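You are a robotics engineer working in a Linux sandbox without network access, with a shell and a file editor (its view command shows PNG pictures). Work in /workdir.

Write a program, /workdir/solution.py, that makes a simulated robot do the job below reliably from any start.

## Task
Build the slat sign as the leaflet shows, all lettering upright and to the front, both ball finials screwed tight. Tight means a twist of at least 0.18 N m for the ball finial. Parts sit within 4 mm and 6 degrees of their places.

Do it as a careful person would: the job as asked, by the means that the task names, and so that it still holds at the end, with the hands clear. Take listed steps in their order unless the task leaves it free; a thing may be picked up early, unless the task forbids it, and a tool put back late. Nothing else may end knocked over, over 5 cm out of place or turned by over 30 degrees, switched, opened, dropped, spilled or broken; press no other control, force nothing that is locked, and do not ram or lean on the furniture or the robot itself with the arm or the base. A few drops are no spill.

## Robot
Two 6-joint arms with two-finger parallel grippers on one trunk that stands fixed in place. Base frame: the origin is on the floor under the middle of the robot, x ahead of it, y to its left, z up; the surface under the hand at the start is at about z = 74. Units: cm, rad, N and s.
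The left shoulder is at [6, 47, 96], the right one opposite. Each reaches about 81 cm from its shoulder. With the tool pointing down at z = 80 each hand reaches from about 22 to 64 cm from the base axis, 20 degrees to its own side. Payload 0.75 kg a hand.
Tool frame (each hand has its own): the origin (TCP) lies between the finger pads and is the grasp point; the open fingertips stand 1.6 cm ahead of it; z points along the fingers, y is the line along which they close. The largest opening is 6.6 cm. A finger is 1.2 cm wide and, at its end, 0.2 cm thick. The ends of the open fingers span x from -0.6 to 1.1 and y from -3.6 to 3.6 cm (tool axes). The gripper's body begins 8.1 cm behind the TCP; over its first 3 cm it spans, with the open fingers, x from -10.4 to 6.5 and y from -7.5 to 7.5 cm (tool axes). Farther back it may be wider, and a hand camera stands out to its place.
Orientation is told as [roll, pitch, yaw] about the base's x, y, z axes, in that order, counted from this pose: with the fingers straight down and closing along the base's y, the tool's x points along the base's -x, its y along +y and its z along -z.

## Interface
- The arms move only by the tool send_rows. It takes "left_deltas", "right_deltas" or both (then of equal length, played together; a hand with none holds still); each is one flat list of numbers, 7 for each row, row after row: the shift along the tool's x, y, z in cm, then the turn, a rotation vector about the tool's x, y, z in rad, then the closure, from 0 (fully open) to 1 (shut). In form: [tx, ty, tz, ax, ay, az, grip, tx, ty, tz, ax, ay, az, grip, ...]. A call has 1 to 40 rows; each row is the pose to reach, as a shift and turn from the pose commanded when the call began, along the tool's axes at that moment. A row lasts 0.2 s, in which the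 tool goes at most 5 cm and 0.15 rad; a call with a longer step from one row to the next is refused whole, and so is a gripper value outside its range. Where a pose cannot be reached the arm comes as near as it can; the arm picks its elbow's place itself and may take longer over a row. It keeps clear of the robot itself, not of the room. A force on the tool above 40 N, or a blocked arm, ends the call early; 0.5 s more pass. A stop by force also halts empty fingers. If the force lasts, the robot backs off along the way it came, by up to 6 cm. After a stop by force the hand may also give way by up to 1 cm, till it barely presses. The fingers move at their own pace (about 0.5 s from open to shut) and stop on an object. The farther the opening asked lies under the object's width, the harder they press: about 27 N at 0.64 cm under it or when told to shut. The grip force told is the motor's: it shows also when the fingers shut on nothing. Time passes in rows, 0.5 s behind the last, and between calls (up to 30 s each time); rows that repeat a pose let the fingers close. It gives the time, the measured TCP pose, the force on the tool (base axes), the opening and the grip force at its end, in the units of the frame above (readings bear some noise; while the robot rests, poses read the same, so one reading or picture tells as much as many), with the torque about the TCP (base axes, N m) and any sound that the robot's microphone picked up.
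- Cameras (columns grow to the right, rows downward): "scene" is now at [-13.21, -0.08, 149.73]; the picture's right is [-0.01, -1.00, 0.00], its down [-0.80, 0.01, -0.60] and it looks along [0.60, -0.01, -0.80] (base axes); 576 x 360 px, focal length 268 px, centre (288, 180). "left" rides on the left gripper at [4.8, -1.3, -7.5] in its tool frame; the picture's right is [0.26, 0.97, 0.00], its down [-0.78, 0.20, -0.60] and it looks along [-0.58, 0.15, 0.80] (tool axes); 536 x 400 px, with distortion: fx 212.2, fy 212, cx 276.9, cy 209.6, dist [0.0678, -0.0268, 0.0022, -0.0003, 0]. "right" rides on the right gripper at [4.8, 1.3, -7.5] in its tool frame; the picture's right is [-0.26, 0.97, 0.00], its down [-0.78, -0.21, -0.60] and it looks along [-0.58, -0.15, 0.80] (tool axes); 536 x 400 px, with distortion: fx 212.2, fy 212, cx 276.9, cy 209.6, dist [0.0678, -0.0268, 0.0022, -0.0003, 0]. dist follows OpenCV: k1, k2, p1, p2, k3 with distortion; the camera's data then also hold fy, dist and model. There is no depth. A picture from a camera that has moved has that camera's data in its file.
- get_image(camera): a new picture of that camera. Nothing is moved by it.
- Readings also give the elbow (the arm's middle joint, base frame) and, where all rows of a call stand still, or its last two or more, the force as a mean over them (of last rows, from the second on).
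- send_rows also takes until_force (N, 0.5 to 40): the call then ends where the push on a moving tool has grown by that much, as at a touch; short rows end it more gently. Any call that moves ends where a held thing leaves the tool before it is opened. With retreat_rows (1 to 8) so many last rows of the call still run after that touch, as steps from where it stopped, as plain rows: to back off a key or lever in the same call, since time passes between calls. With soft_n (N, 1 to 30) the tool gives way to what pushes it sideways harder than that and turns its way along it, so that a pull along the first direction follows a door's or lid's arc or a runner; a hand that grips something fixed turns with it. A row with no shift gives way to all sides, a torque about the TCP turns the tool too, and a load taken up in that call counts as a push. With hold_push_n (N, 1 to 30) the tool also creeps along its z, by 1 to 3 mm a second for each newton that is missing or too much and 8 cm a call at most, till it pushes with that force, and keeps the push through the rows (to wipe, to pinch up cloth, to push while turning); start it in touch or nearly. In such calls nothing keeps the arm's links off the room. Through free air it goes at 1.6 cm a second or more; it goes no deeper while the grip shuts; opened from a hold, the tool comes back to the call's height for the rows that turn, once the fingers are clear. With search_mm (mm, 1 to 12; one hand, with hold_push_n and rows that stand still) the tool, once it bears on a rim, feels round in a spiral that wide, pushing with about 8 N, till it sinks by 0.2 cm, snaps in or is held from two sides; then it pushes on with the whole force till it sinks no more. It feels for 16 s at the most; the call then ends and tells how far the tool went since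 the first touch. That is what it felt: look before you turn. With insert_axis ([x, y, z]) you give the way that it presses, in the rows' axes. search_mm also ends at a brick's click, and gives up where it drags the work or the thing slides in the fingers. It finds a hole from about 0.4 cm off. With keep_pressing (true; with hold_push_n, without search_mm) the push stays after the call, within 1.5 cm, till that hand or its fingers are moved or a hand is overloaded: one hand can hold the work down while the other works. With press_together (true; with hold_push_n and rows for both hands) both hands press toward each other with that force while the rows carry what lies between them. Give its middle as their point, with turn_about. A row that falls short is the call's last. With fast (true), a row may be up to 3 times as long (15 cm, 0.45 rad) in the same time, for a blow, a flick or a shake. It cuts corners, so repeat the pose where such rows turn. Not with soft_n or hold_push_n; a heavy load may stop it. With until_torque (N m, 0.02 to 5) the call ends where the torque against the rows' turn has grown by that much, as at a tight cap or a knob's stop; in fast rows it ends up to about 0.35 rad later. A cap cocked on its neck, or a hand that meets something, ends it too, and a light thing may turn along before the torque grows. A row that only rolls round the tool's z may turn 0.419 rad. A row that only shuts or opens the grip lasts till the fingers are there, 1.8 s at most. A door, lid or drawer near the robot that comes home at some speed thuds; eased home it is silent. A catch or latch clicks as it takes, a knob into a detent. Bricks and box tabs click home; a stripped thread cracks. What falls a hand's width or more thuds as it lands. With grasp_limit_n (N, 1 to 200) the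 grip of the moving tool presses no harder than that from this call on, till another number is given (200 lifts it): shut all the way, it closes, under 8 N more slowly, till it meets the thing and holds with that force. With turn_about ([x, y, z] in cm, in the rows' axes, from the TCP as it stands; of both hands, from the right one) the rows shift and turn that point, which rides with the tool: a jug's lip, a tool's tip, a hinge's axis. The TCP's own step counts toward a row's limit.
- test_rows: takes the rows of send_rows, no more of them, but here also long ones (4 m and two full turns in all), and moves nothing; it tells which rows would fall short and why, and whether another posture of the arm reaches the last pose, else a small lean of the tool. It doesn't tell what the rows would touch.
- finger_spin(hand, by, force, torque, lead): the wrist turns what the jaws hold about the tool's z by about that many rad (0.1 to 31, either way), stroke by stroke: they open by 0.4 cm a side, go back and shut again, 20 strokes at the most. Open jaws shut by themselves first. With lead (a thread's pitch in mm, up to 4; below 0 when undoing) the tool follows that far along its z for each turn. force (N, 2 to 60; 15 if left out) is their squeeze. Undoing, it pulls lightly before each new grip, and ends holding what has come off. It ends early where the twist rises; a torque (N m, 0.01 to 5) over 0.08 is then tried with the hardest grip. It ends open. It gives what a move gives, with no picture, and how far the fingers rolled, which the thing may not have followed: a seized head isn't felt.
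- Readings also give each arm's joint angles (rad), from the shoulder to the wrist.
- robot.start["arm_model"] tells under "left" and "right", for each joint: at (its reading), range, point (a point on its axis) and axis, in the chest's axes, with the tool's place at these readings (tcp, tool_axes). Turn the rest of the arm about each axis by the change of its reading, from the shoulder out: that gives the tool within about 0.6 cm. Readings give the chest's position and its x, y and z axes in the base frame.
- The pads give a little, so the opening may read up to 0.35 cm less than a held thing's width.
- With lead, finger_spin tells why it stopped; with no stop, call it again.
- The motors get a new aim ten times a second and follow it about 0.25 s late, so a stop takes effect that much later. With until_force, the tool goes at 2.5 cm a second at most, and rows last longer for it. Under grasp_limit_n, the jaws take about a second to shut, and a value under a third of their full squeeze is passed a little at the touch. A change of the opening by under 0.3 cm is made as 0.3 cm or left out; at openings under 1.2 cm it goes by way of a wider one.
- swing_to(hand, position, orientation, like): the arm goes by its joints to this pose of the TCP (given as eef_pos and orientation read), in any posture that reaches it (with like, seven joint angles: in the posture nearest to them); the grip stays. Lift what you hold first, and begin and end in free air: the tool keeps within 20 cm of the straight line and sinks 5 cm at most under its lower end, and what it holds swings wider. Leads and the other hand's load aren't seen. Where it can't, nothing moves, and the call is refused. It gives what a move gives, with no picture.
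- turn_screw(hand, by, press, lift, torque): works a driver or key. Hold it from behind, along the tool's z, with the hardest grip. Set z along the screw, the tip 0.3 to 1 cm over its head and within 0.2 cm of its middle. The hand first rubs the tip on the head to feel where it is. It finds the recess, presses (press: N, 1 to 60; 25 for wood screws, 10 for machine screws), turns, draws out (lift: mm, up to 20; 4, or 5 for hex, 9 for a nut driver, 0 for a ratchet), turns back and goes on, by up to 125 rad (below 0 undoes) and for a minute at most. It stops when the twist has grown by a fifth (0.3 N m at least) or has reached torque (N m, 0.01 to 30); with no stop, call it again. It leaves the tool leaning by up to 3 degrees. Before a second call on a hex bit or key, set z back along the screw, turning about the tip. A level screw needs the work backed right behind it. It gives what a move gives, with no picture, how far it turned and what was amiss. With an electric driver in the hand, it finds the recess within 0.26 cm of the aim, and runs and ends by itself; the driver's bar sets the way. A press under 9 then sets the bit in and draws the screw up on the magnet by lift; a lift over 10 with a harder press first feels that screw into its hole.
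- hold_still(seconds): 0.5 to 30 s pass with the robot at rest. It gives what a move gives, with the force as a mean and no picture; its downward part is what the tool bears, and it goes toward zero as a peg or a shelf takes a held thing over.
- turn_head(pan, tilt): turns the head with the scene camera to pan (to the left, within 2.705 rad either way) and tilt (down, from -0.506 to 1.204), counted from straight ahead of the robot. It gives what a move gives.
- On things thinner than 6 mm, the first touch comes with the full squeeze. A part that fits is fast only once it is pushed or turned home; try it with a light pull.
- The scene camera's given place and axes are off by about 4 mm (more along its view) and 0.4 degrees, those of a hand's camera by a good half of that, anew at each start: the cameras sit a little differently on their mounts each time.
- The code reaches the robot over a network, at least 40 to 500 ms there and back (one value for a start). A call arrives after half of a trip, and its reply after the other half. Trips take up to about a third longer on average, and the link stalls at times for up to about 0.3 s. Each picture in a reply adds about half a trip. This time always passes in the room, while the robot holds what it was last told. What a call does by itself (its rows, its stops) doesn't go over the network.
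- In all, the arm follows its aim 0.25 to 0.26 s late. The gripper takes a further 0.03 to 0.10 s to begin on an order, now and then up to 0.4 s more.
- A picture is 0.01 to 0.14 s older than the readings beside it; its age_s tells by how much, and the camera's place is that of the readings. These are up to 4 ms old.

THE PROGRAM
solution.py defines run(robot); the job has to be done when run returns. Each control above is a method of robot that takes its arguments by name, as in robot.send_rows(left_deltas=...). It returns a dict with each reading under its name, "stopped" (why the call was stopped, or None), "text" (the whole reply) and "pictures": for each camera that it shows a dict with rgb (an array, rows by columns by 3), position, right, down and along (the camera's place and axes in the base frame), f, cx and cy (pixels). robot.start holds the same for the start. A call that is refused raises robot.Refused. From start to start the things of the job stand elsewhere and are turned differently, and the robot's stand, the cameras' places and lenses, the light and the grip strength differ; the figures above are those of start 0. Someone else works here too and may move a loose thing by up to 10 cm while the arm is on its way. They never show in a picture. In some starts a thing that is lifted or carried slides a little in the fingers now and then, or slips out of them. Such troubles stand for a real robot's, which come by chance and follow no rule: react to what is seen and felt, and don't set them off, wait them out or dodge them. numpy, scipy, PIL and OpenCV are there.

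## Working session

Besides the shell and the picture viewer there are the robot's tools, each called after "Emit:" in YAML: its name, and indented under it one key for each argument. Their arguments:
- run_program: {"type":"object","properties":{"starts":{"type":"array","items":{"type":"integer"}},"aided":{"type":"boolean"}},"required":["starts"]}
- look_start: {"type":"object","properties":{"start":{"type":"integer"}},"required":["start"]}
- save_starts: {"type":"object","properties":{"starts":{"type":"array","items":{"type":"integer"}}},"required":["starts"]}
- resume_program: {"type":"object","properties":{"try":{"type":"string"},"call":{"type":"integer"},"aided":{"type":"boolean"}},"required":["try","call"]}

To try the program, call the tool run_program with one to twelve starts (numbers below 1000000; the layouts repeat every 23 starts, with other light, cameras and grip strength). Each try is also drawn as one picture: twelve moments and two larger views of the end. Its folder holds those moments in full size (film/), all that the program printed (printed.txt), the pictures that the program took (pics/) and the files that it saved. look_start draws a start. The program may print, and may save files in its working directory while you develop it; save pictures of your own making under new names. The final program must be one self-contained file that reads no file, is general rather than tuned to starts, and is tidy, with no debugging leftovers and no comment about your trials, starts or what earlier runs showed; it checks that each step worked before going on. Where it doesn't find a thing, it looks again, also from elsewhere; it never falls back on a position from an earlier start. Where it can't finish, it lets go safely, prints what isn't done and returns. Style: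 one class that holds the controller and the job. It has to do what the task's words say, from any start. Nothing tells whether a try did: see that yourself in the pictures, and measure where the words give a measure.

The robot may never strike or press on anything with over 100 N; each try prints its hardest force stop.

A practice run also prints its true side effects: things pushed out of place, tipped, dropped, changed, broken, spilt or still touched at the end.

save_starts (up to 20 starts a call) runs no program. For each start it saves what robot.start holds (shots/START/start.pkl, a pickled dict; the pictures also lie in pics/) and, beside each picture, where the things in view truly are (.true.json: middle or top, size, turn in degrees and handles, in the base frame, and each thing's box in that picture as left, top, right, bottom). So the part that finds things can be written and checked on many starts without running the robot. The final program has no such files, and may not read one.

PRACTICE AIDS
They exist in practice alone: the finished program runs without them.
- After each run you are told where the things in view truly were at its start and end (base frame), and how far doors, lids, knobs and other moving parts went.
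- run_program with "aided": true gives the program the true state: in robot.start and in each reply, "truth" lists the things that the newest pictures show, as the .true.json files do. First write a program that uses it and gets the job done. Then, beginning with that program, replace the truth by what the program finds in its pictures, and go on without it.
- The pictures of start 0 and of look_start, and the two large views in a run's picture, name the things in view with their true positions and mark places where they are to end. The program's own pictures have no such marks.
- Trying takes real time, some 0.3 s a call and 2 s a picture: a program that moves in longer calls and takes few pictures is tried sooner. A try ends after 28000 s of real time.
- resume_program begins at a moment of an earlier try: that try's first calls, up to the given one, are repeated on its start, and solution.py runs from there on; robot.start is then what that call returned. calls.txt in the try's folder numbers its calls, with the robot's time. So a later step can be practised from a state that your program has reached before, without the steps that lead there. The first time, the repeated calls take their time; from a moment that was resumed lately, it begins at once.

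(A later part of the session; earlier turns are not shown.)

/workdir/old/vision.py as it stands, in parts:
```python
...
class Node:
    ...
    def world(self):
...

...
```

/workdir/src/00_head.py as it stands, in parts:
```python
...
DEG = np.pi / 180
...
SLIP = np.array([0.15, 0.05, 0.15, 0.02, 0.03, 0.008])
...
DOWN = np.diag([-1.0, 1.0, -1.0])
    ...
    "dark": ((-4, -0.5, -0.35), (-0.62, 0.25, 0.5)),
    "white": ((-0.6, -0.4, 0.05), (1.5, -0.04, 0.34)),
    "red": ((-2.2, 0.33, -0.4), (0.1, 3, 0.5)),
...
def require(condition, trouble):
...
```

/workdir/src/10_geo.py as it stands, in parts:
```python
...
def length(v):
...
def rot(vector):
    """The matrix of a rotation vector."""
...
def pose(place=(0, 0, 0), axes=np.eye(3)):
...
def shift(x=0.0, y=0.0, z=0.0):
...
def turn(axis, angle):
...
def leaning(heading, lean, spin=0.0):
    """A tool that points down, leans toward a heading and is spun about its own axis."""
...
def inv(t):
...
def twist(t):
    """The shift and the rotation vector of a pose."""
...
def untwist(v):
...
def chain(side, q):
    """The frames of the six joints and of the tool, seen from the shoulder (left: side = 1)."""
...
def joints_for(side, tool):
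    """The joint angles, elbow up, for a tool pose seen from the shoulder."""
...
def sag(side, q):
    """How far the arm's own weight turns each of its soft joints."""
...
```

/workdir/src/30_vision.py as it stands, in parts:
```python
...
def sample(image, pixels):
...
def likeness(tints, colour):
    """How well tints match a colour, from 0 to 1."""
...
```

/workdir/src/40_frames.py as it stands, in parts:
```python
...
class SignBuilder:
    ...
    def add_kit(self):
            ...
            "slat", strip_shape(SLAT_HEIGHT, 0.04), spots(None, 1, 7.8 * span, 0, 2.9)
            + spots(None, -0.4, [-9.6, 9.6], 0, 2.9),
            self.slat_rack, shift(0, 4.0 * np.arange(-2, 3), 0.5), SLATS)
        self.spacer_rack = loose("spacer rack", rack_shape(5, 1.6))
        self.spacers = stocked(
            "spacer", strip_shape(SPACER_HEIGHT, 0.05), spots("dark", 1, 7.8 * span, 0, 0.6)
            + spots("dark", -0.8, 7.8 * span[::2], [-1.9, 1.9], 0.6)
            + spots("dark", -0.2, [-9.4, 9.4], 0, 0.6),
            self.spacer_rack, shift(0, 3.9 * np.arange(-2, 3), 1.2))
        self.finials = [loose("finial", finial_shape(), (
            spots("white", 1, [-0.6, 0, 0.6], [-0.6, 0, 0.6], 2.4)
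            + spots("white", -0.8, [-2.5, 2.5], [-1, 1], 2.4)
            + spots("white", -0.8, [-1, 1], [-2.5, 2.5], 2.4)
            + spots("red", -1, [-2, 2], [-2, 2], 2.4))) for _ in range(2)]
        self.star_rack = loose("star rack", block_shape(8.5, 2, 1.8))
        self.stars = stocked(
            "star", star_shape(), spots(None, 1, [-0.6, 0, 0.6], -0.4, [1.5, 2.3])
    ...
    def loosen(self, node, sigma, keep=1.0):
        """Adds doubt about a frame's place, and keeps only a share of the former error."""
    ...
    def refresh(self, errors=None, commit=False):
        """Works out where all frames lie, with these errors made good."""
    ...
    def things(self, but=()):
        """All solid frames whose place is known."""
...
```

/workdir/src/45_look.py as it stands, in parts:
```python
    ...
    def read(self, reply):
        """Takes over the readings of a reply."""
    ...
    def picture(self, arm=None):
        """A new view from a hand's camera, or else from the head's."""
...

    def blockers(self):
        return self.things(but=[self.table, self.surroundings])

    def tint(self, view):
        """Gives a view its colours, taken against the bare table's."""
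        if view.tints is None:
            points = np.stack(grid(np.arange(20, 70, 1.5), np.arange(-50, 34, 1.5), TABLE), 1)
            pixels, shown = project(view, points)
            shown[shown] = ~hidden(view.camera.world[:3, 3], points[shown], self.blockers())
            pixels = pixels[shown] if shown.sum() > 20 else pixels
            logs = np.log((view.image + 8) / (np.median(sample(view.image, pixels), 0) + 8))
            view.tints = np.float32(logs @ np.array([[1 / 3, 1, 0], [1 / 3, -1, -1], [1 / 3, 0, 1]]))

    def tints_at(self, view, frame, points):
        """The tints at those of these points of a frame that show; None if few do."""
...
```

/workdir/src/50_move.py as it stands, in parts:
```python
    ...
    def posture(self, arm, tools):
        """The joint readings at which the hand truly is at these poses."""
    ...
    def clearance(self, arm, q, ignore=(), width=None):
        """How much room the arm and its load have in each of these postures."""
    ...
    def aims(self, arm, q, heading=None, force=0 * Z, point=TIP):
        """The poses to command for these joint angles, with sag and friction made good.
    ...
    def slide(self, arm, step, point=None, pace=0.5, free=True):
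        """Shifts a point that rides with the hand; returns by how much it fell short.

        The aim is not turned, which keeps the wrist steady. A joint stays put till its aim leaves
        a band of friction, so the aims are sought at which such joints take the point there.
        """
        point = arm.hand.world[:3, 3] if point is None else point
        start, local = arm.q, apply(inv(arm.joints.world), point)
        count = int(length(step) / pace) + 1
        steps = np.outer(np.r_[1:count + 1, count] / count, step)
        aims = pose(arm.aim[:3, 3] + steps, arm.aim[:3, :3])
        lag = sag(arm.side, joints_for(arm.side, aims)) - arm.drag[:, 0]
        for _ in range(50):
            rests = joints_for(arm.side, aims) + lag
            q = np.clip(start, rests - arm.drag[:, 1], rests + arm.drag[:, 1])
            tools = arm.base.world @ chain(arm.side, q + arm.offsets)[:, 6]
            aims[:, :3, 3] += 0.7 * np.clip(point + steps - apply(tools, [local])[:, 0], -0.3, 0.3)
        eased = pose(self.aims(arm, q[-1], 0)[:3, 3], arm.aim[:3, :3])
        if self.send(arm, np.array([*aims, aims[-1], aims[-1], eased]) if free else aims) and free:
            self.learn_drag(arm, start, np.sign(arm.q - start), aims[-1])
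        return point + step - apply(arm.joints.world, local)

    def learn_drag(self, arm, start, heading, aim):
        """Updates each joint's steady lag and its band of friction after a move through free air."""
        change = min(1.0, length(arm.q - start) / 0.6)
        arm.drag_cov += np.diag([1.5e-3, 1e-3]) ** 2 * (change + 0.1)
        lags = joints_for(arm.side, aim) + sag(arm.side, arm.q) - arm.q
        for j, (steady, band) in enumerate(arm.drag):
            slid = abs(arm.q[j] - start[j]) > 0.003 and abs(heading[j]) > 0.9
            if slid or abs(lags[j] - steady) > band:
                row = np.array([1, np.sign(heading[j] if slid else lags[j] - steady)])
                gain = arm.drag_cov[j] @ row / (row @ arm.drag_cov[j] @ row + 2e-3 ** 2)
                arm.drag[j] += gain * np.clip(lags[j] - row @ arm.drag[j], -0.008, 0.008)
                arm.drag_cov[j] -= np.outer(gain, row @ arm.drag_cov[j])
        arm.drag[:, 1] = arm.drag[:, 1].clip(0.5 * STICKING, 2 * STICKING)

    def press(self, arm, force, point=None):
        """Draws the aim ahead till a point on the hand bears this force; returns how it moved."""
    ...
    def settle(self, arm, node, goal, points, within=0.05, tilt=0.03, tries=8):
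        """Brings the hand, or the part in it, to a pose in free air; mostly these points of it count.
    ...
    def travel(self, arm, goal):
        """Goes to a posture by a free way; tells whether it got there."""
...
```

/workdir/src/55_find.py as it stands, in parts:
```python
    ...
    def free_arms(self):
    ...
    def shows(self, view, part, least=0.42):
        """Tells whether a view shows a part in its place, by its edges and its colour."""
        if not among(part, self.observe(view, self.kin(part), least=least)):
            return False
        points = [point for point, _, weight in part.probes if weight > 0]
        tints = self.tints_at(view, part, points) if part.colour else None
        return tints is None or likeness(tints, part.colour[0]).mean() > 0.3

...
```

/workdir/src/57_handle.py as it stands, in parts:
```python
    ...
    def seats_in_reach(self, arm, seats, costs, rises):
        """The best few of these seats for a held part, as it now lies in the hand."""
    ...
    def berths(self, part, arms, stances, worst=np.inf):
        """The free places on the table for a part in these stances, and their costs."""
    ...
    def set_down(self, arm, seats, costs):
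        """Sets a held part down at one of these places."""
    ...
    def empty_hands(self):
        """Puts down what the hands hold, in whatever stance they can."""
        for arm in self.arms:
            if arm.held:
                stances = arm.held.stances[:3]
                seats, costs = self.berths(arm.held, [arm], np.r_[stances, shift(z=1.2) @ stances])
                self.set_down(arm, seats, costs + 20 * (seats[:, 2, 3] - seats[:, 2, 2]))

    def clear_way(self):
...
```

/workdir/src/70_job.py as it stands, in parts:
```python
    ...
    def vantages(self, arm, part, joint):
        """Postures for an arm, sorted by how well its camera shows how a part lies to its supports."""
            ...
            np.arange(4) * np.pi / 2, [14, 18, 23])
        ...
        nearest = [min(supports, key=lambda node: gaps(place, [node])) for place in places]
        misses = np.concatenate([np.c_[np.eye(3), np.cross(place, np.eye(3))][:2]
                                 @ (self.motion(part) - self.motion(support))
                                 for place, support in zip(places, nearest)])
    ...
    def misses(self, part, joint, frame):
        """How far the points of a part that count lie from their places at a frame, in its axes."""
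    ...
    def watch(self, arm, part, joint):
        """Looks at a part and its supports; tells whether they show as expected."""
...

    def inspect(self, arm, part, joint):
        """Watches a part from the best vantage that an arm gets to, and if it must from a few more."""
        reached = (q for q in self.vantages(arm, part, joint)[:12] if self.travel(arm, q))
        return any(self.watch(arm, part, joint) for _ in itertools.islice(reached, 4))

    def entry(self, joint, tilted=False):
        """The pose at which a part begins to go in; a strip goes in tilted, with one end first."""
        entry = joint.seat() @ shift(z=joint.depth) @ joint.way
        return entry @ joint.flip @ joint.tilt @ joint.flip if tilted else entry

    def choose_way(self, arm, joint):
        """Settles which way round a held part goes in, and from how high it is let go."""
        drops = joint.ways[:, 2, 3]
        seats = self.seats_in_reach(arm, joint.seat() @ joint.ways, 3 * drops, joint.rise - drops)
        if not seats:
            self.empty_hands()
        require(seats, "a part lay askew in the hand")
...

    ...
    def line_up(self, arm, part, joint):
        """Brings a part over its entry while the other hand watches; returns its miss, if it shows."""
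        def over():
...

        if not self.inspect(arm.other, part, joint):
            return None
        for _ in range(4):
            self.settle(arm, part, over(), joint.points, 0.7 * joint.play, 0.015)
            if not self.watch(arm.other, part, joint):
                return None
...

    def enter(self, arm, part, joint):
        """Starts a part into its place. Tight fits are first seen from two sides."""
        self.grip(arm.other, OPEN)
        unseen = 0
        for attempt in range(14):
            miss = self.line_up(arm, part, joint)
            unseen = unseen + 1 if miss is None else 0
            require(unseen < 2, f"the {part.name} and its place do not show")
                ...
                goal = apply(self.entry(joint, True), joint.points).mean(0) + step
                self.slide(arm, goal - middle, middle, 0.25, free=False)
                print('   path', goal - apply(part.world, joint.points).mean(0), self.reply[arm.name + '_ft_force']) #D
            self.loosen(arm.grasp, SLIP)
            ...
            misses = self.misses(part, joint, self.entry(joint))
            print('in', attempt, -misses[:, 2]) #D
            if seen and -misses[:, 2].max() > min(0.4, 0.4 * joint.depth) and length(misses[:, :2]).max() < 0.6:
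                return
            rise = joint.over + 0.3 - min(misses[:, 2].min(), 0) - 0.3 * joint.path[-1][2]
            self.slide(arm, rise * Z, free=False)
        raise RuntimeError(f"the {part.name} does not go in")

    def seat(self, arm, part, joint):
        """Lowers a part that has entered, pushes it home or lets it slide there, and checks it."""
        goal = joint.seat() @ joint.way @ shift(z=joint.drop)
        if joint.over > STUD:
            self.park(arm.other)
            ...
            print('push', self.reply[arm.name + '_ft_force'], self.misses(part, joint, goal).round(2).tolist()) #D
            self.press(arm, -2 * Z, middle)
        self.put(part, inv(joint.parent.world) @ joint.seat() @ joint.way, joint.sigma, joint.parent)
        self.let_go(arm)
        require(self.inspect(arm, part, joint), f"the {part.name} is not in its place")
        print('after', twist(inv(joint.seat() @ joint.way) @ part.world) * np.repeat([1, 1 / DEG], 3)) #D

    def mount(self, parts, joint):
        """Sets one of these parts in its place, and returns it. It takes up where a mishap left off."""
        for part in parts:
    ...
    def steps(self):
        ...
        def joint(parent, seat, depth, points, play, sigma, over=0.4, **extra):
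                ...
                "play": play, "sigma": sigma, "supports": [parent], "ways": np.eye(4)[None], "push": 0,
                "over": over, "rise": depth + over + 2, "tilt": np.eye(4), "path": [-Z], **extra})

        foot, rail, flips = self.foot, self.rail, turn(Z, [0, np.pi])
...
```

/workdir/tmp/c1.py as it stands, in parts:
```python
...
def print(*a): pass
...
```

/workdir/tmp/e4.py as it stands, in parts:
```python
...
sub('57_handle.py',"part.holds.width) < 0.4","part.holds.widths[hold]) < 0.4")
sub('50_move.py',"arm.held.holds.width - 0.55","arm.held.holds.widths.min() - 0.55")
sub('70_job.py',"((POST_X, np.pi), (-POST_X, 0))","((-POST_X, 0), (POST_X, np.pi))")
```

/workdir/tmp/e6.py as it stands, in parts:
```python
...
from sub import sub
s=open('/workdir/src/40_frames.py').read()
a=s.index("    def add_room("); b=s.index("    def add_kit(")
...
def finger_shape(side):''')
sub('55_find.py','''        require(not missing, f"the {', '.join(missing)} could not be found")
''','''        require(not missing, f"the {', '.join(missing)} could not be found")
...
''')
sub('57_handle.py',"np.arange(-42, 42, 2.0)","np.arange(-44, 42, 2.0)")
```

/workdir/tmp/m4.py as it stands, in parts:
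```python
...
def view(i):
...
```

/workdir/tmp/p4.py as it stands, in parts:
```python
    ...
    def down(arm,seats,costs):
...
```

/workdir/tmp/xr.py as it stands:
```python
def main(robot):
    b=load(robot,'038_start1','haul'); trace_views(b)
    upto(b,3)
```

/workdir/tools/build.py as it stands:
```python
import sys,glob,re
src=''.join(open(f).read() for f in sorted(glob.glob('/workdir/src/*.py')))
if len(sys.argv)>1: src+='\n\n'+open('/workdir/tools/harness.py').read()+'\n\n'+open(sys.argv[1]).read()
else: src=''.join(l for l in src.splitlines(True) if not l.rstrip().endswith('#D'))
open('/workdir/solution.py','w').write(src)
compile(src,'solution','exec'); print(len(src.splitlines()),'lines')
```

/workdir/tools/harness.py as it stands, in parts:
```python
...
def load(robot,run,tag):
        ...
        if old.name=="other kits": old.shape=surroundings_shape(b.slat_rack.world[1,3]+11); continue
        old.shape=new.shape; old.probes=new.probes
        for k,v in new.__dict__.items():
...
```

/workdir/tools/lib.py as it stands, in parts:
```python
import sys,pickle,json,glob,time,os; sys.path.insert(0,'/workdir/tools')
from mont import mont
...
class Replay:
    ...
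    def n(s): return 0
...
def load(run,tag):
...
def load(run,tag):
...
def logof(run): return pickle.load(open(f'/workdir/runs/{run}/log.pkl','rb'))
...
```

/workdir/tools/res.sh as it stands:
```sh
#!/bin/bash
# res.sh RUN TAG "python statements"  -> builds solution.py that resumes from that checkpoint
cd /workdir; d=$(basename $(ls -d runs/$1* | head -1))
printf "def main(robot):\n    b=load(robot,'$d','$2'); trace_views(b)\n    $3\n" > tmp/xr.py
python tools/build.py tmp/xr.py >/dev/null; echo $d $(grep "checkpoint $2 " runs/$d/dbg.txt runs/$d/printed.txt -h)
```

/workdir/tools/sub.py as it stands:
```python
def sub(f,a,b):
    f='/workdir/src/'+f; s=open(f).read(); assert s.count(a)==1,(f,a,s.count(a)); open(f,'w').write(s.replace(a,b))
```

```bash
cd /workdir && cat > tmp/ed.py <<'E'
import sys; sys.path.insert(0,'/workdir/tools')
from sub import sub
J='70_job.py'
sub(J,'''        misses = np.concatenate([np.c_[np.eye(3), np.cross(place, np.eye(3))][:2]
''','''        misses = np.concatenate([np.c_[np.eye(3), np.cross(place, np.eye(3))] * [[1], [1], [0.5]]
''')
sub(J,'''    def inspect(self, arm, part, joint):
        """Watches a part from the best vantage that an arm gets to, and if it must from a few more."""
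        reached = (q for q in self.vantages(arm, part, joint)[:12] if self.travel(arm, q))
        return any(self.watch(arm, part, joint) for _ in itertools.islice(reached, 4))
''','''    def rounds(self, arm, part, joint):
        """Takes an arm to a few good vantages in turn. A held part is thought of at its entry."""
        holder, q = arm.other, arm.other.q
        if holder.held:
            holder.q = self.posture(holder, self.entry(joint) @ inv(part.world) @ holder.hand.world)
            self.refresh()
        postures, holder.q = self.vantages(arm, part, joint)[:16], q
        self.refresh()
        return itertools.islice((q for q in postures if self.clearance(arm, q) > 0.8
                                 and self.travel(arm, q)), 4)
''')
sub(J,'''        entry = joint.seat() @ shift(z=joint.depth) @ joint.way
''','''        entry = pose(joint.dither) @ joint.seat() @ shift(z=joint.depth) @ joint.way
''')
sub(J,'''        seats = self.seats_in_reach(arm, joint.seat() @ joint.ways, 3 * drops, joint.rise - drops)
        if not seats:
''','''        seats = self.lies_well(arm) and self.seats_in_reach(
            arm, joint.seat() @ joint.ways, 3 * drops, joint.rise - drops)
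        if not seats:
''')
sub(J,'''    def choose_way(self, arm, joint):''','''    def lies_well(self, arm):
        """Tells whether a held part has not turned much between the pads."""
        return abs(twist(arm.grasp.rest)[4]) < 0.4

    def choose_way(self, arm, joint):''')
sub(J,'''        if not self.inspect(arm.other, part, joint):
            return None
        for _ in range(4):
            self.settle(arm, part, over(), joint.points, 0.7 * joint.play, 0.015)
''','''        if not any(self.watch(arm.other, part, joint) for _ in self.rounds(arm.other, part, joint)):
            return None
        for _ in range(4):
            require(self.lies_well(arm), f"the {part.name} turned in the hand")
            self.settle(arm, part, over(), joint.points, 0.7 * joint.play, 0.015)
            self.watch(arm, part, joint)
''')
sub(J,'''        """Starts a part into its place. Tight fits are first seen from two sides."""
''','''        """Starts a part into its place. Tight fits are first seen from two sides.

        After two misses, the aim wanders round the place in a spiral.
        """
''')
sub(J,'''        for attempt in range(14):
            miss = self.line_up(arm, part, joint)
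''','''        for attempt in range(12):
            joint.dither = np.clip(0.05 * (joint.tries - 1), 0, 0.15) * rot(2.4 * joint.tries * Z)[0]
            miss = self.line_up(arm, part, joint)
''')
sub(J,'''                self.slide(arm, goal - middle, middle, 0.25, free=False)
''','''                short = -self.slide(arm, goal - middle, middle, 0.25, free=False)[2]
''')
sub(J,'''            print('in', attempt, -misses[:, 2]) #D
            if seen and -misses[:, 2].max() > min(0.4, 0.4 * joint.depth) and length(misses[:, :2]).max() < 0.6:
                return
''','''            print('in', attempt, -misses[:, 2]) #D
            if (seen and short < 0.6 and -misses[:, 2].max() > min(0.4, 0.4 * joint.depth)
                    and length(misses[:, :2]).max() < 0.6):
                return
            joint.tries += 1
''')
sub(J,'''        goal = joint.seat() @ joint.way @ shift(z=joint.drop)
''','''        goal, top = joint.seat() @ joint.way @ shift(z=joint.drop), arm.hand.world[2, 3]
''')
sub(J,'''            self.press(arm, -2 * Z, middle)
''','''            self.press(arm, -2 * Z, middle)
        self.loosen(arm.grasp, SLIP)
        self.watch(arm, part, joint)
        print('home', self.misses(part, joint, goal).round(2).tolist()) #D
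        if self.misses(part, joint, goal)[:, 2].max() > np.clip(0.8 * joint.depth, 0.6, 2.5):
            self.slide(arm, (top + joint.over + 2 - arm.hand.world[2, 3]) * Z, free=False)
            raise RuntimeError(f"the {part.name} stuck on its way")
''')
sub(J,'''        require(self.inspect(arm, part, joint), f"the {part.name} is not in its place")
''','''        require(any(self.shows(self.picture(arm), part) for _ in self.rounds(arm, part, joint)),
                f"the {part.name} is not in its place")
''')
sub(J,'''"tilt": np.eye(4), "path": [-Z], **extra})''','''"tilt": np.eye(4), "path": [-Z],
                "tries": 0, "dither": 0 * Z, **extra})''')
# colours
sub('00_head.py','''    "white": ((''','''    "black": ((-4, -0.7, -0.4), (-0.25, 0.3, 0.7)),
    "white": ((''')
sub('40_frames.py','''            self.spacer_rack, shift(0, 3.9 * np.arange(-2, 3), 1.2))''','''            self.spacer_rack, shift(0, 3.9 * np.arange(-2, 3), 1.2), ("black",))''')
sub('45_look.py','''self.blockers())
        return sample(view.tints, pixels[shown]) if''','''self.blockers(frame))
        return sample(view.tints, pixels[shown]) if''')
sub('45_look.py','''    def blockers(self):
        return self.things(but=[self.table, self.surroundings])''','''    def blockers(self, *but):
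        return self.things(but=[self.table, self.surroundings, *but])''')
sub('55_find.py','''        points = [point for point, _, weight in part.probes if weight > 0]
        tints = self.tints_at(view, part, points) if part.colour else None
''','''        points = [point - 0.25 * Z for point, _, weight in part.probes if weight > 0]
        tints = self.tints_at(view, part, points) if part.colour else None
        if tints is not None and likeness(tints, part.colour[0]).mean() < 0.7: print('   colour', part.name, likeness(tints, part.colour[0]).mean(), np.median(tints, 0)) #D
''')
sub('57_handle.py','''        """Puts down what the hands hold, in whatever stance they can."""
        for arm in self.arms:
            if arm.held:
                stances = arm.held.stances[:3]
                seats, costs = self.berths(arm.held, [arm], np.r_[stances, shift(z=1.2) @ stances])
                self.set_down(arm, seats, costs + 20 * (seats[:, 2, 3] - seats[:, 2, 2]))
''','''        """Puts down what the hands hold, in whatever stance they can, if need be on one end."""
        for arm, pitch in itertools.product(self.arms, (0, 0.4, -0.4, 0.8, -0.8)):
            if arm.held:
                rests = stances(arm.held.shape, turn(Y, pitch) @ arm.held.stances[:3])
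                seats, costs = self.berths(arm.held, [arm], np.r_[rests, shift(z=1.2) @ rests])
                costs = costs + 20 * (seats[:, 2, 3] - seats[:, 2, 2])
                if self.seats_in_reach(arm, seats, costs, 3):
                    self.set_down(arm, seats, costs)
        require(len(self.free_arms()) == 2, "there is no place to put a part down")
''')
E
python tmp/ed.py && cat > tmp/e1.py <<'E'
exec(open('/workdir/tools/lib.py').read())
for run in ('041_start7','041_start9','041_start12','041_start18'):
    b=load(run,'fail'); t=time.time()
    def sd(arm,seats,costs):
        k=b.seats_in_reach(arm,seats,costs,3)[0]; print(run,twist(seats[k]),time.time()-t); arm.held=None
    b.set_down=sd; b.empty_hands()
E
python tmp/e1.py; grep -n "colour" src/*.py | grep -v "^src/30" | cut -c1-170
```

```text
041_start7 [ 30.   -32.27  78.13  -0.31  -0.31  -1.55] 2.022305727005005
041_start9 [ 28.   -41.73  78.13   0.31  -0.31   1.55] 2.624072790145874
041_start12 [30.   39.73 78.13 -0.31  0.31  1.55] 0.9097170829772949
041_start18 [ 28.   -34.27  78.13  -0.31  -0.31  -1.55] 1.8515520095825195
src/40_frames.py:25:                                  "colour": None, "arm": None, "stances": np.eye(4)[None], **extra})
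src/40_frames.py:62:        def stocked(name, form, probes, holder, places, colour=None):
src/40_frames.py:64:                             probes=probes, colour=colour) for place in places]
src/45_look.py:41:        """Gives a view its colours, taken against the bare table's."""
src/45_look.py:174:        """Yields (match, pose, whether it lies on something) where a thing's colours show in a view."""
src/45_look.py:183:                       (colour,) if colour else member.colour, weight) for member in members
src/45_look.py:184:                      for point, colour, weight in probes_of(member, stance if member is thing else np.eye(4))]
src/45_look.py:247:    def name_colours(self, view, parts, colours):
src/45_look.py:248:        """Tells coloured parts apart, and lists them in the order of these colours."""
src/45_look.py:253:        matches = np.array([[likeness(tint, colour).mean() for tint in tints] for colour in colours])
src/45_look.py:258:        for part, colour in zip(parts, colours):
src/45_look.py:259:            part.colour, part.name = (colour,), f"{colour} {part.name}"
src/55_find.py:34:        require(len(self.slats[0].colour) == len(self.stars[0].colour) == 1, "the colours are not clear")
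src/55_find.py:40:        for rack, parts, colours in ((self.slat_rack, self.slats, SLATS),
src/55_find.py:42:            if rack.known and len(parts[0].colour) > 1:
src/55_find.py:43:                self.name_colours(view, parts, colours)
src/55_find.py:67:        """Tells whether a view shows a part in its place, by its edges and its colour."""
src/55_find.py:71:        tints = self.tints_at(view, part, points) if part.colour else None
src/55_find.py:72:        if tints is not None and likeness(tints, part.colour[0]).mean() < 0.7: print('   colour', part.name, likeness(tints, part.colour[0]).mean(), np.
src/55_find.py:73:        return tints is None or likeness(tints, part.colour[0]).mean() > 0.3
```

```bash
cd /workdir && awk '/checkpoint 16 /,0' runs/041_start16/dbg.txt | grep -v suspect | sed 's/  */ /g; s/array//g' | cut -c1-170 | head -40; grep -h -A4 "^plan.* star" runs/0{38,40,41}*/dbg.txt | grep -E "^plan|^take|held" | sed 's/  */ /g; s/array//g' | cut -c1-120 | paste - - - | cut -c1-260
```

```text
== checkpoint 16 call 1519 cpu 265
plan white star right [0. 0. 1.3 0. 3.14 0. ] 0.148
# 1523 NOT SEEN white star 11 (3, ([0. , 0.22]), ([ 0, 12]))
# 1523 TROUBLE the white star is not where it was
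== checkpoint trouble1523 call 1523 cpu 266
 option 1.0 0.627 True [ 64.35 -42.09 76.07 0.2 0.22 1.55]
 option 1.0 0.225 True [ 65.55 -41.73 75.78 0.03 0.02 0.77]
 option 1.0 0.562 True [ 64.35 -42.15 76.09 -0.24 0.18 -1.6 ]
 option 0.932 0.195 True [ 65.06 -41.61 75.19 -0.3 -2.07 2.06]
 option 0.876 0.208 True [ 69.57 -29.85 75.3 -1.58 0.28 -0.24]
 option 0.854 0.267 True [ 71.26 -33.34 75.5 -0.39 2.04 -2.03]
# 1529 sought white star [ 64.33 -42.09 76.02 0.21 0.24 1.54] None
plan white star right [ 0. 0. 1.3 0. 3.11 -0.41] 19.147
# 1532 near white star 11 (1, ([0.66]), ([62]))
# 1534 near white star 4.5 (1, ([0.65]), ([56]))
take white star right short [-0.36 -0.07 -0.64] width 0.0 26.0
# 1538 TROUBLE the fingers missed the white star
== checkpoint trouble1538 call 1538 cpu 267
 option 1.0 0.22 False [ 69.49 -41.52 75.1 0. 0. 2.32]
 option 1.0 0.291 True [ 70.63 -33.98 75.86 0.04 0.01 2.4 ]
 option 1.0 0.167 True [ 72.14 -34.4 75.8 0.11 0.08 0.73]
 option 0.885 0.303 False [ 71.31 -40.97 74.4 -1.16 -1.28 1.28]
 option 0.783 0.295 True [ 72.28 -35.34 75.16 -1.59 -0.32 0.13]
 option 0.775 0.093 True [ 72.18 -31.29 75.33 -0.26 -2.03 2.11]
 option 1.0 0.194 False [ 70.31 -42.27 75.1 -0. -0. 2.18]
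 option 1.0 0.323 False [ 71.26 -35.44 75.1 -0. -0. 1.37]
 option 1.0 0.162 True [ 72.01 -34.57 75.9 0.08 0.11 0.72]
 option 0.879 0.294 False [ 71.37 -40.9 74.4 -1.15 -1.29 1.29]
 option 0.813 0.173 True [ 71.67 -33.18 75.36 -0.37 2.04 -2.06]
 option 1.0 0.311 True [ 69.06 -35.56 76.14 0.1 -0.08 2.41]
 option 1.0 0.442 True [ 69.48 -27.91 75.73 -0. 0.06 2.62]
 option 1.0 0.294 True [ 70.71 -37.83 76.05 0.08 0.04 2.28]
 option 0.768 0.294 True [ 71.19 -36.77 74.71 -0.3 2.1 -2.04]
 option 0.768 0.272 True [ 71.51 -34.55 74.89 -1.51 -0.58 0.57]
# 1552 sought white star [ 69.53 -27.75 75.73 0. 0.01 2.7 ] None
plan white star right [ 0. 0. 1.3 -0.05 -2.66 0.21] 8.529
# 1556 NOT SEEN white star 11 (5, ([0.27]), ([66]))
# 1556 TROUBLE the white star is not where it was
== checkpoint trouble1556 call 1556 cpu 270
 option 1.0 0.43 False [ 71.23 -33.64 75.1 0. 0. 1.29]
plan red star right 27 [ 0. 0. 1.3 -0. -2.79 -0. ] 0.0 1.44	take red star right short [-0.16 -0.06 -0.24] width 0.7 28.8	# 1082 held 0.7 [0.12 0.02 1.57 0.01 0.01 0. ] (1, ([0.88]), ([27]))
plan white star right 49 [ 0. 0. 1.3 -0. -2.97 -0. ] 0.0 0.698	take white star right short [-0.11 -0.05 -0.14] width 0.7 29.2	# 1127 held 0.7 [ 0.16 0.01 1.6 0. 0.01 -0. ] (1, ([0.87]), ([13]))
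plan blue star right 71 [0. 0. 1.3 0. 3.14 0. ] 0.0 0.0	take blue star right short [ 0.01 0.01 -0.07] width 0.7 29.2	# 1168 held 0.7 [0.07 0.01 1.57 0. 0.01 0. ] (2, ([0.66]), ([25]))
plan red star right 247 [ 0. 0. 1.3 -3.11 0. 0.41] 0.0 1.047	take red star right short [-0.2 0.08 -0.29] width 0.68 33.3	# 1194 held 0.68 [ 0.21 0.02 1.6 -0.01 0.01 0. ] (1, ([0.79]), ([24]))
plan white star right 71 [0. 0. 1.3 0. 3.14 0. ] 0.0 0.0	take white star right short [ 0.03 0.04 -0.02] width 0.68 33.3	# 1354 held 0.68 [ 0.05 0.01 1.56 -0. 0.01 0. ] (2, ([0.7]), ([21]))
plan blue star right 27 [ 0. 0. 1.3 -0. -2.79 -0. ] 0.0 1.399	take blue star right short [ 0.16 -0.05 -0.25] width 0.68 33.1	# 1404 held 0.68 [ 0.04 0.01 1.52 -0. 0.01 -0. ] (2, ([0.89]), ([22]))
plan red star right 40 [ 0. 0. 1.3 -0. -2.88 -0. ] 0.0 4.192	take red star right short [ 0.05 -0.01 0.04] width 0.7 33.6	# 1100 held 0.7 [ 0.26 -0. 1.59 0. 0. -0. ] (0, ([0.79]), ([22]))
plan white star right 72 [0. 0. 1.3 0. 3.14 0. ] 0.0 1.635	take white star right short [0.15 0.02 0. ] width 0.7 33.2	# 1137 held 0.7 [ 0.27 0. 1.6 -0.01 0.01 -0. ] (0, ([0.72]), ([22]))
plan blue star right 30 [ 0. 0. 1.3 -0. -2.79 -0. ] 0.0 6.425	take blue star right short [-0.1 -0.11 -0.14] width 0.68 33.6	# 1174 held 0.68 [ 0.27 0.01 1.6 0.01 0. -0. ] (0, ([0.84]), ([23]))
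plan red star right 40 [ 0. 0. 1.3 -0. -2.88 -0. ] 0.0 4.209	plan red star right 40 [ 0. 0. 1.3 -0. -2.88 -0. ] 0.0 4.189	take red star right short [-0.04 -0.02 -0.06] width 0.72 24.9
# 1123 held 0.7 [ 0.37 0. 1.66 0.01 -0.01 -0. ] (1, ([0.79]), ([20]))	plan white star right 61 [ 0. 0. 1.3 -0. -3.05 -0. ] 0.0 2.173	take white star right short [-0.15 -0.03 -0.14] width 0.7 25.2
# 1192 held 0.7 [ 0.34 -0. 1.64 0.01 -0. -0. ] (1, ([0.76]), ([17]))	plan blue star right 255 [ 0. 0. 1.3 -3.09 0. 0.55] 0.0 6.484	take blue star right short [-0.07 0.03 -0.12] width 0.72 25.4
# 1228 held 0.72 [ 0.06 0.01 1.56 -0. -0. 0. ] (2, ([0.78]), ([16]))	plan red star right 50 [ 0. 0. 1.3 -0. -2.97 -0. ] 0.0 2.74	take red star right short [-0.09 0.1 0.1 ] width 0.72 32.5
# 1157 held 0.72 [ 0.05 0. 1.55 0. 0.02 -0. ] (2, ([0.87]), ([21]))	plan white star right 72 [0. 0. 1.3 0. 3.14 0. ] 0.0 1.571	take white star right short [ 0.03 -0.03 0.03] width 0.68 32.8
# 1230 held 0.68 [ 0.01 0.01 1.54 0. -0.01 0. ] (3, ([0.77]), ([19]))	plan blue star right 51 [ 0. 0. 1.3 -0. -2.97 -0. ] 0.0 3.92	take blue star right short [ 0.06 -0.03 -0.05] width 0.68 33.4
# 1287 held 0.68 [0.05 0. 1.53 0. 0.01 0. ] (2, ([0.84]), ([18]))	plan red star right [ 0. 0. 1.3 -3.14 0. 0.14] 0.719	take red star right short [ 0.01 -0.08 -0.04] width 0.73 22.9
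# 1426 held 0.73 [-0.06 0.02 1.55 -0. -0. -0. ] (5, ([0.69]), ([18]))	plan white star right [ 0. 0. 1.3 3.14 -0. 0. ] 0.281	take white star right short [ 0.03 0.02 -0.17] width 0.7 22.7
plan blue star right [0. 0. 1.3 0. 3.14 0.08] 1.769	take blue star right short [ 0.05 0.02 -0.22] width 0.73 23.5	# 1587 held 0.73 [ 0.25 -0.04 1.5 -0.02 -0. 0. ] (2, ([0.7]), ([23]))
plan red star right [ 0. 0. 1.3 0.01 -2.88 -0.08] 2.619	take red star right short [-0.35 -0. -0.44] width 0.67 32.8	# 1447 held 0.67 [-0.01 0.01 1.54 -0. 0.01 0. ] (3, ([0.77]), ([20]))
plan white star right [0. 0. 1.3 0. 3.14 0. ] 0.148	plan white star right [ 0. 0. 1.3 0. 3.11 -0.41] 19.147	take white star right short [-0.36 -0.07 -0.64] width 0.0 26.0
plan white star right [ 0. 0. 1.3 -0.05 -2.66 0.21] 8.529	plan white star right [ 0. 0. 1.3 2.88 -0.02 -0.13] 9.219	plan white star right [ 0. 0. 1.3 -0.07 -2.61 0.27] 15.023
plan red star right [ 0. 0. 1.3 -0. -2.62 -0. ] 2.618	take red star right short [ 0.06 -0.07 -0.09] width 0.7 25.5	# 1265 held 0.69 [ 0.11 0.01 1.58 0.01 0.01 -0. ] (1, ([0.81]), ([23]))
plan white star right [ 0. 0. 1.3 -0. -3.05 -0. ] 0.415	take white star right short [ 0.1 0.08 -0.05] width 0.69 26.1	# 1308 held 0.69 [ 0.17 0.01 1.6 -0.01 0. 0. ] (0, ([0.64]), ([19]))
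plan blue star right [ 0. -0. 1.3 0.06 -2.61 -0.21] 8.285	take blue star right short [0.11 0.03 0.06] width 0.73 26.1	# 1364 held 0.73 [ 0.08 -0. 1.52 -0.01 0.01 0. ] (2, ([0.8]), ([26]))
plan red star right [ 0. 0. 1.3 0.05 -2.78 -0.29] 7.873	take red star right short [-0.15 -0.04 -0.27] width 0.67 32.8	# 1364 held 0.67 [ 0.26 -0.01 1.56 -0. 0. -0. ] (0, ([0.73]), ([23]))
plan white star right [ 0. 0. 1.3 0.02 -2.88 -0.15] 4.586	take white star right short [-0. 0.04 -0.18] width 0.7 33.1	# 1479 held 0.7 [ 0.27 -0.02 1.63 -0. -0. -0. ] (0, ([0.69]), ([25]))
plan blue star right [ 0. 0. 1.3 0.09 -2.6 -0.34] 17.252	take blue star right short [-0.04 -0.05 -0.03] width 0.72 32.9	plan red star right [ 0. 0. 1.3 -3.11 0. 0.41] 1.114
take red star right short [0.04 0.07 0.01] width 0.7 33.2	# 1259 held 0.7 [ 0.32 0.01 1.62 -0.01 0.01 0. ] (1, ([0.72]), ([23]))	plan white star right [ 0. 0. 1.3 -3.14 0. 0.14] 0.349
take white star right short [-0.12 -0.08 -0.11] width 0.67 33.1	# 1333 held 0.67 [ 0.28 0.01 1.63 -0. -0. 0. ] (0, ([0.6]), ([24]))	plan blue star right [0. 0. 1.3 0. 3.14 0. ] 0.204
take blue star right short [-0.09 -0.01 -0.4 ] width 0.7 32.7	# 1388 held 0.7 [0.02 0.03 1.57 0. 0.01 0. ] (3, ([0.6]), ([18]))	
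```

```bash
cd /workdir && ls tools tmp | tr '\n' ' '; cat > tools/lags.py <<'E'
exec(open('/workdir/tools/lib.py').read())
# lags.py RUN A B : commanded minus measured joint angles (mrad), sag taken out
np.set_printoptions(precision=0,suppress=True,linewidth=200)
L=logof(sys.argv[1]); a,bb=map(int,sys.argv[2:4]); st=L[0][2]
sh={n:pose(np.array(st['arm_model'][n]['point'][1])+96*Z) for n in('left','right')}; aim={}; qq={}
for i,(name,kw,r) in enumerate(L):
    if not isinstance(r,dict) or name=='get_image': continue
    for n,side in(('left',1),('right',-1)):
        tool=pose(r[n+'_eef_pos'],Rotation.from_euler('xyz',r[n+'_orientation']).as_matrix()@DOWN); q=joints_for(side,inv(sh[n])@tool)
        if name=='swing_to' and kw['hand']==n: aim[n]=inv(sh[n])@pose(kw['position'],DOWN)
        if name=='send_rows' and n+'_deltas' in kw:
            D=np.reshape(kw[n+'_deltas'],(-1,7)); T=aim[n]@untwist(D[:,:6]); aim[n]=chain(side,q)[6] if r['stopped'] else T[-1]
            if a<=i<=bb:
                lag=lambda t:(joints_for(side,t)+sag(side,q)-q)*1000
                print(i,n[0],len(D),'dq',(q-qq[n])*1000,'lag before last',lag(T[max(-2,-len(T))]),'last',lag(T[-1]),'sag',sag(side,q)[1:3]*1000)
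        qq[n]=q
E
python tools/lags.py 041_start16 1431 1448; python tools/lags.py 041_start16 1530 1538
```

```text
tmp: a.png an.py b.png b1.pkl b1.py b2.py c.png c1.py c2.py col.py d.png det.py det2.py dm.py e1.py e2.py e3.py e4.py e5.py e6.py e7.py e8.py e9.py ed.py f1.py f2.py f3.py feat_040_start13.pkl feat_040_start15.pkl feat_040_start2.pkl feat_040_start6.pkl feat_041_start1.pkl feat_041_start7.pkl first.py full.py gap.py h1.py k1.py k2.py lay.py layouts.pkl m.png m1.png m1.py m2.png m2.py m3.py m4.py m5.py m6.py o0.txt o1.txt o2.txt p1.py p2.py p3.py p4.py pa.py poses_040_start1.pkl poses_040_start13.pkl poses_040_start15.pkl poses_040_start5.pkl poses_040_start6.pkl q1.py q2.py q3.py q4.py reach.py rep.py s1.py site.py st.py tops.png x1.py x1a.py x2.py x3.py x4.py x5.py x6.py xr.py z1.py z2.py z3.py z4.py z5.py z6.py z7.py  tools: att.sh base.py build.py calls.py d.sh dbg.sh dev.py dims.py harness.py ins.sh kin.py lib.py mont.py ov.py replay.py res.sh seg.sh showlog.py steps.py sub.py 1431 l 32 dq [ -984.  -712.    24. -1016.   977.  1309.] lag before last [-13. -13.  13.   2.   3.   1.] last [-13. -13.  13.   2.   3.   1.] sag [ 4. 11.]
1432 r 2 dq [-0. -2.  2.  2. -5. -1.] lag before last [ 2.  5. -1.  2.  5.  0.] last [ 2.  5. -1.  2.  5.  0.] sag [19. 11.]
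1433 r 28 dq [-901.  492. -307.  264. -257.  422.] lag before last [  2.  31. -13.   4.   8.  11.] last [  2.  31. -13.   4.   8.  11.] sag [26. 11.]
1435 r 4 dq [  32.   84.   58.   13. -141.    7.] lag before last [13. 28. -8.  1.  8. 11.] last [13. 28. -8.  1.  8. 11.] sag [26. 10.]
1437 r 10 dq [ 27.  62. -31.   1. -18.  22.] lag before last [ 10.  25. -23.  -1.   8.   9.] last [  6.  18. -25.  -1.  18.   8.] sag [27. 10.]
1438 r 5 dq [ 0. -3.  2. -0.  0.  1.] lag before last [ -0.  31. -36.  -0.  17.   1.] last [  5.  23. -34.  -2.  23.   8.] sag [27. 10.]
1439 r 5 dq [-0.  1. -3. -0.  1.  0.] lag before last [ -1.  28. -30.  -0.  15.   0.] last [  5.  21. -30.  -1.  20.   7.] sag [27. 10.]
1440 r 5 dq [-0.  1. -3. -0.  1.  1.] lag before last [ -1.  30. -33.  -0.  17.   0.] last [  4.  21. -30.  -1.  21.   7.] sag [27. 10.]
1441 r 5 dq [-0.  3. -9. -0. 11. -1.] lag before last [ -1.  28. -28.  -0.   9.   1.] last [  4.  19. -23.  -1.  12.   8.] sag [27. 10.]
1442 r 5 dq [ 0.  3. -3. -0. -2.  0.] lag before last [ -2.  28. -31.  -0.  14.   1.] last [  4.  17. -23.  -1.  15.   8.] sag [27. 10.]
1443 r 8 dq [ -1.  42. -10.   1. -33.  -6.] lag before last [ -0.  28. -37.   1.  21.   1.] last [  5.  11. -16.   1.  16.   5.] sag [27. 10.]
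1444 r 5 dq [  0.   2. -26.   2.  18.   5.] lag before last [ 10.  19. -13.  -2.  11.   9.] last [ 5.  9. 10. -1. -1.  0.] sag [27. 10.]
1445 r 2 dq [ 0. -1.  2. -4.  2.  1.] lag before last [ 5. 10.  8.  4. -3. -1.] last [ 5. 10.  8.  4. -3. -1.] sag [27. 10.]
1446 r 8 dq [ -2.   0. -55.  -7.  75.  21.] lag before last [ -1.  -3. -48.   1.  44.   1.] last [  5. -17.  16.   4.  -6.  -5.] sag [27. 10.]
1448 r 25 dq [ 942. -326. -249. -145.  391. 1001.] lag before last [  4.  -8. -16.   3.   6.   6.] last [  4.  -8. -16.   3.   6.   6.] sag [24. 10.]
1530 r 2 dq [ 1. -0.  1. -4. -2. -1.] lag before last [  6.  18. -14.   3.   5.  -6.] last [  6.  18. -14.   3.   5.  -6.] sag [26. 11.]
1531 r 8 dq [-139.   99. -210.  328.  222.  345.] lag before last [ -1.  25. -24.   6.   6.   6.] last [ -1.  25. -24.   6.   6.   6.] sag [27. 11.]
1533 r 9 dq [  -5.  -72.  363.   13. -288.    7.] lag before last [-2. -5. -3.  0.  2. -4.] last [-2. -5. -3.  0.  2. -4.] sag [26. 10.]
1535 r 14 dq [  -5.  252. -430.    2.  169.   -7.] lag before last [ -1.  30. -29.  -1.   5.  -6.] last [  2.  26. -39.  -1.  18.  -3.] sag [28. 10.]
1536 r 9 dq [ -1.  22.  13.  -2. -38.   1.] lag before last [ -2.  -1.  58.   1. -49.  -5.] last [  2.  24. -21.   2.   6.  -3.] sag [28. 10.]
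1537 r 5 dq [ 0.  3. -8. -0.  2.  0.] lag before last [  7.   5.  27.   1. -21.   3.] last [  2.  22. -18.   2.   7.  -3.] sag [28. 10.]
1538 r 2 dq [ 0.  2. -9.  1. -1. -0.] lag before last [  2.  20. -10.   1.   8.  -3.] last [  2.  20. -10.   1.   8.  -3.] sag [28. 10.]
```

```bash
cd /workdir && cat > tmp/ed.py <<'E'
import sys; sys.path.insert(0,'/workdir/tools')
from sub import sub
M='50_move.py'
sub(M,'''        eased = pose(self.aims(arm, q[-1], 0)[:3, 3], arm.aim[:3, :3])
        if self.send(arm, np.array([*aims, aims[-1], aims[-1], eased]) if free else aims) and free:
''','''        ending = [aims[-1], aims[-1], self.eased(arm, aims[-1], q[-1])]
        if self.send(arm, np.array([*aims, *ending]) if free else aims) and free:
''')
sub(M,'''    def learn_drag(self''','''    def eased(self, arm, aim, q):
        """Shifts an aim so that joints at these angles lie deep in their bands, and do not creep on."""
        *shifted, now = joints_for(arm.side, pose(0.1 * np.eye(4, 3)) @ aim)
        lags, weights = now + sag(arm.side, q) - arm.drag[:, 0] - q, arm.drag[:, 1] ** -0.5
        return pose(0.1 * np.linalg.lstsq(((now - shifted) * weights).T, lags * weights, None)[0]) @ aim

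    def learn_drag(self''')
E
python tmp/ed.py; cat > tmp/s2.py <<'E'
exec(open('/workdir/tools/lib.py').read())
b=load('041_start16','15'); arm=b.right; rng=np.random.default_rng(0)
print(arm.drag.T*1000)
arm.drag[:,1]=np.array([5,16,10,2,3,6])*1e-3
def send(arm,aims,**k):
    for a in aims:
        rest=joints_for(arm.side,a)+sag(arm.side,joints_for(arm.side,a))-arm.drag[:,0]
        arm.q=np.clip(arm.q,rest-arm.drag[:,1],rest+arm.drag[:,1])
    arm.aim=aims[-1]; b.lagr=np.abs(rest-arm.q)/arm.drag[:,1]; b.refresh(); return True
b.send=send; b.learn_drag=lambda *a:None
new=b.eased; old=lambda arm,aim,q: pose(b.aims(arm,q,0)[:3,3],aim[:3,:3])
for place,lean in(((63.5,-35,79),15),((58,-30,78),0),((45,-25,78),0),((30,-3,100),0),((30,5,100),20)):
  for name,f in(('old',old),('new',new)):
    b.eased=f; E=[]; Lr=[]; rng=np.random.default_rng(0)
    for t in range(60):
        T=pose(place)@leaning(np.arctan2(place[1]+47,place[0]-6),lean*DEG,np.pi/2*(t%2))
        arm.q=b.posture(arm,T); b.refresh(); arm.aim=b.aims(arm,arm.q,rng.choice([-1,1],6))
        step=rng.normal(size=3)*.2 if t%3==0 else (-2*Z if t%3==1 else 2.5*Z)
        E.append(length(b.slide(arm,step))); Lr.append(b.lagr.max())
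    print(place,name,'miss',np.percentile(E,[50,90,100]),'lag/band',np.percentile(Lr,[50,90]))
E
python tmp/s2.py
```

```text
[[ 1.19  9.8  -5.48  1.45  5.12 -2.85]
 [ 3.76  8.44  9.28  2.35  3.33  5.44]]
(63.5, -35, 79) old miss [0.42 0.64 0.64] lag/band [1. 1.]
(63.5, -35, 79) new miss [0.02 0.07 0.15] lag/band [0.81 1.  ]
(58, -30, 78) old miss [0.59 0.6  0.6 ] lag/band [1. 1.]
(58, -30, 78) new miss [0.02 0.09 0.23] lag/band [0.86 0.99]
(45, -25, 78) old miss [0.29 0.36 0.37] lag/band [1. 1.]
(45, -25, 78) new miss [0.02 0.04 0.05] lag/band [0.81 0.95]
(30, -3, 100) old miss [0.21 0.55 0.55] lag/band [1. 1.]
(30, -3, 100) new miss [0.01 0.02 0.23] lag/band [0.94 1.  ]
(30, 5, 100) old miss [0.2  0.61 0.62] lag/band [1. 1.]
(30, 5, 100) new miss [0.   0.02 0.27] lag/band [0.57 0.98]
```

```bash
cd /workdir
sed -i 's/old.shape=new.shape; old.probes=new.probes/old.shape=new.shape; old.probes=new.probes; old.colour=old.colour or new.colour/' tools/harness.py; tools/res.sh 041_start7 1 "upto(b,5)"
```

```text
041_start7 == checkpoint 1 call 215 cpu 47
```

Emit:
resume_program:
  try: "041_start7"
  call: 215

```text
start 7: the program ran to its end; ended at 1000 s after 211 calls; force stops 0; side effects: none; picture: runs/044_start7/film.png
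truly, at the start (base frame, cm): sign foot middle [56.8, -12.2, 75.8], turned -38.0 degrees; grooved post middle [66.4, 18.6, 86.5], turned -58.0 degrees; grooved post middle [70.7, 11.9, 86.5], turned 122.0 degrees; spacer strip middle [40.4, -38.0, 75.6], turned -79.0 degrees; green slat middle [53.3, 9.0, 75.9], turned -93.0 degrees; spacer strip middle [44.2, -37.3, 75.6], turned -79.0 degrees; blue slat middle [41.3, 9.8, 75.9], turned -93.0 degrees; spacer strip middle [48.0, -36.5, 75.6], turned -79.0 degrees; white slat middle [57.3, 8.8, 75.9], turned -93.0 degrees; spacer strip middle [51.9, -35.8, 75.6], turned -79.0 degrees; yellow slat middle [45.3, 9.5, 75.9], turned -93.0 degrees; spacer strip middle [55.7, -35.1, 75.6], turned -79.0 degrees; red slat middle [49.3, 9.3, 75.9], turned -93.0 degrees; cross rail middle [28.2, -12.8, 74.7], turned -54.0 degrees; red star middle [63.3, -35.9, 77.3], turned -91.0 degrees; white star middle [63.1, -42.8, 77.3], turned -91.0 degrees
truly, at the end (base frame, cm): sign foot middle [29.0, -0.7, 75.8], turned -84.0 degrees; grooved post middle [28.1, 8.1, 86.9], turned -84.0 degrees; grooved post middle [30.0, -9.6, 86.9], turned 96.0 degrees; spacer strip middle [40.4, -38.0, 75.6], turned -79.0 degrees; green slat middle [29.0, -0.7, 79.8], turned -84.0 degrees; spacer strip middle [29.1, -0.8, 78.0], turned -84.0 degrees; blue slat middle [41.2, 9.7, 75.9], turned -93.0 degrees; spacer strip middle [48.0, -36.5, 75.6], turned -79.0 degrees; white slat middle [57.2, 8.9, 75.9], turned -93.0 degrees; spacer strip middle [29.0, -0.8, 81.7], turned -84.0 degrees; yellow slat middle [45.2, 9.5, 75.9], turned -93.0 degrees; spacer strip middle [55.7, -35.1, 75.6], turned -79.0 degrees; red slat middle [49.2, 9.3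, 75.9], turned -93.0 degrees; cross rail middle [27.9, -31.9, 74.7], turned 89.0 degrees; white star middle [63.1, -42.8, 77.3], turned -91.0 degrees; blue star middle [63.4, -28.9, 77.3], turned -91.0 degrees
```

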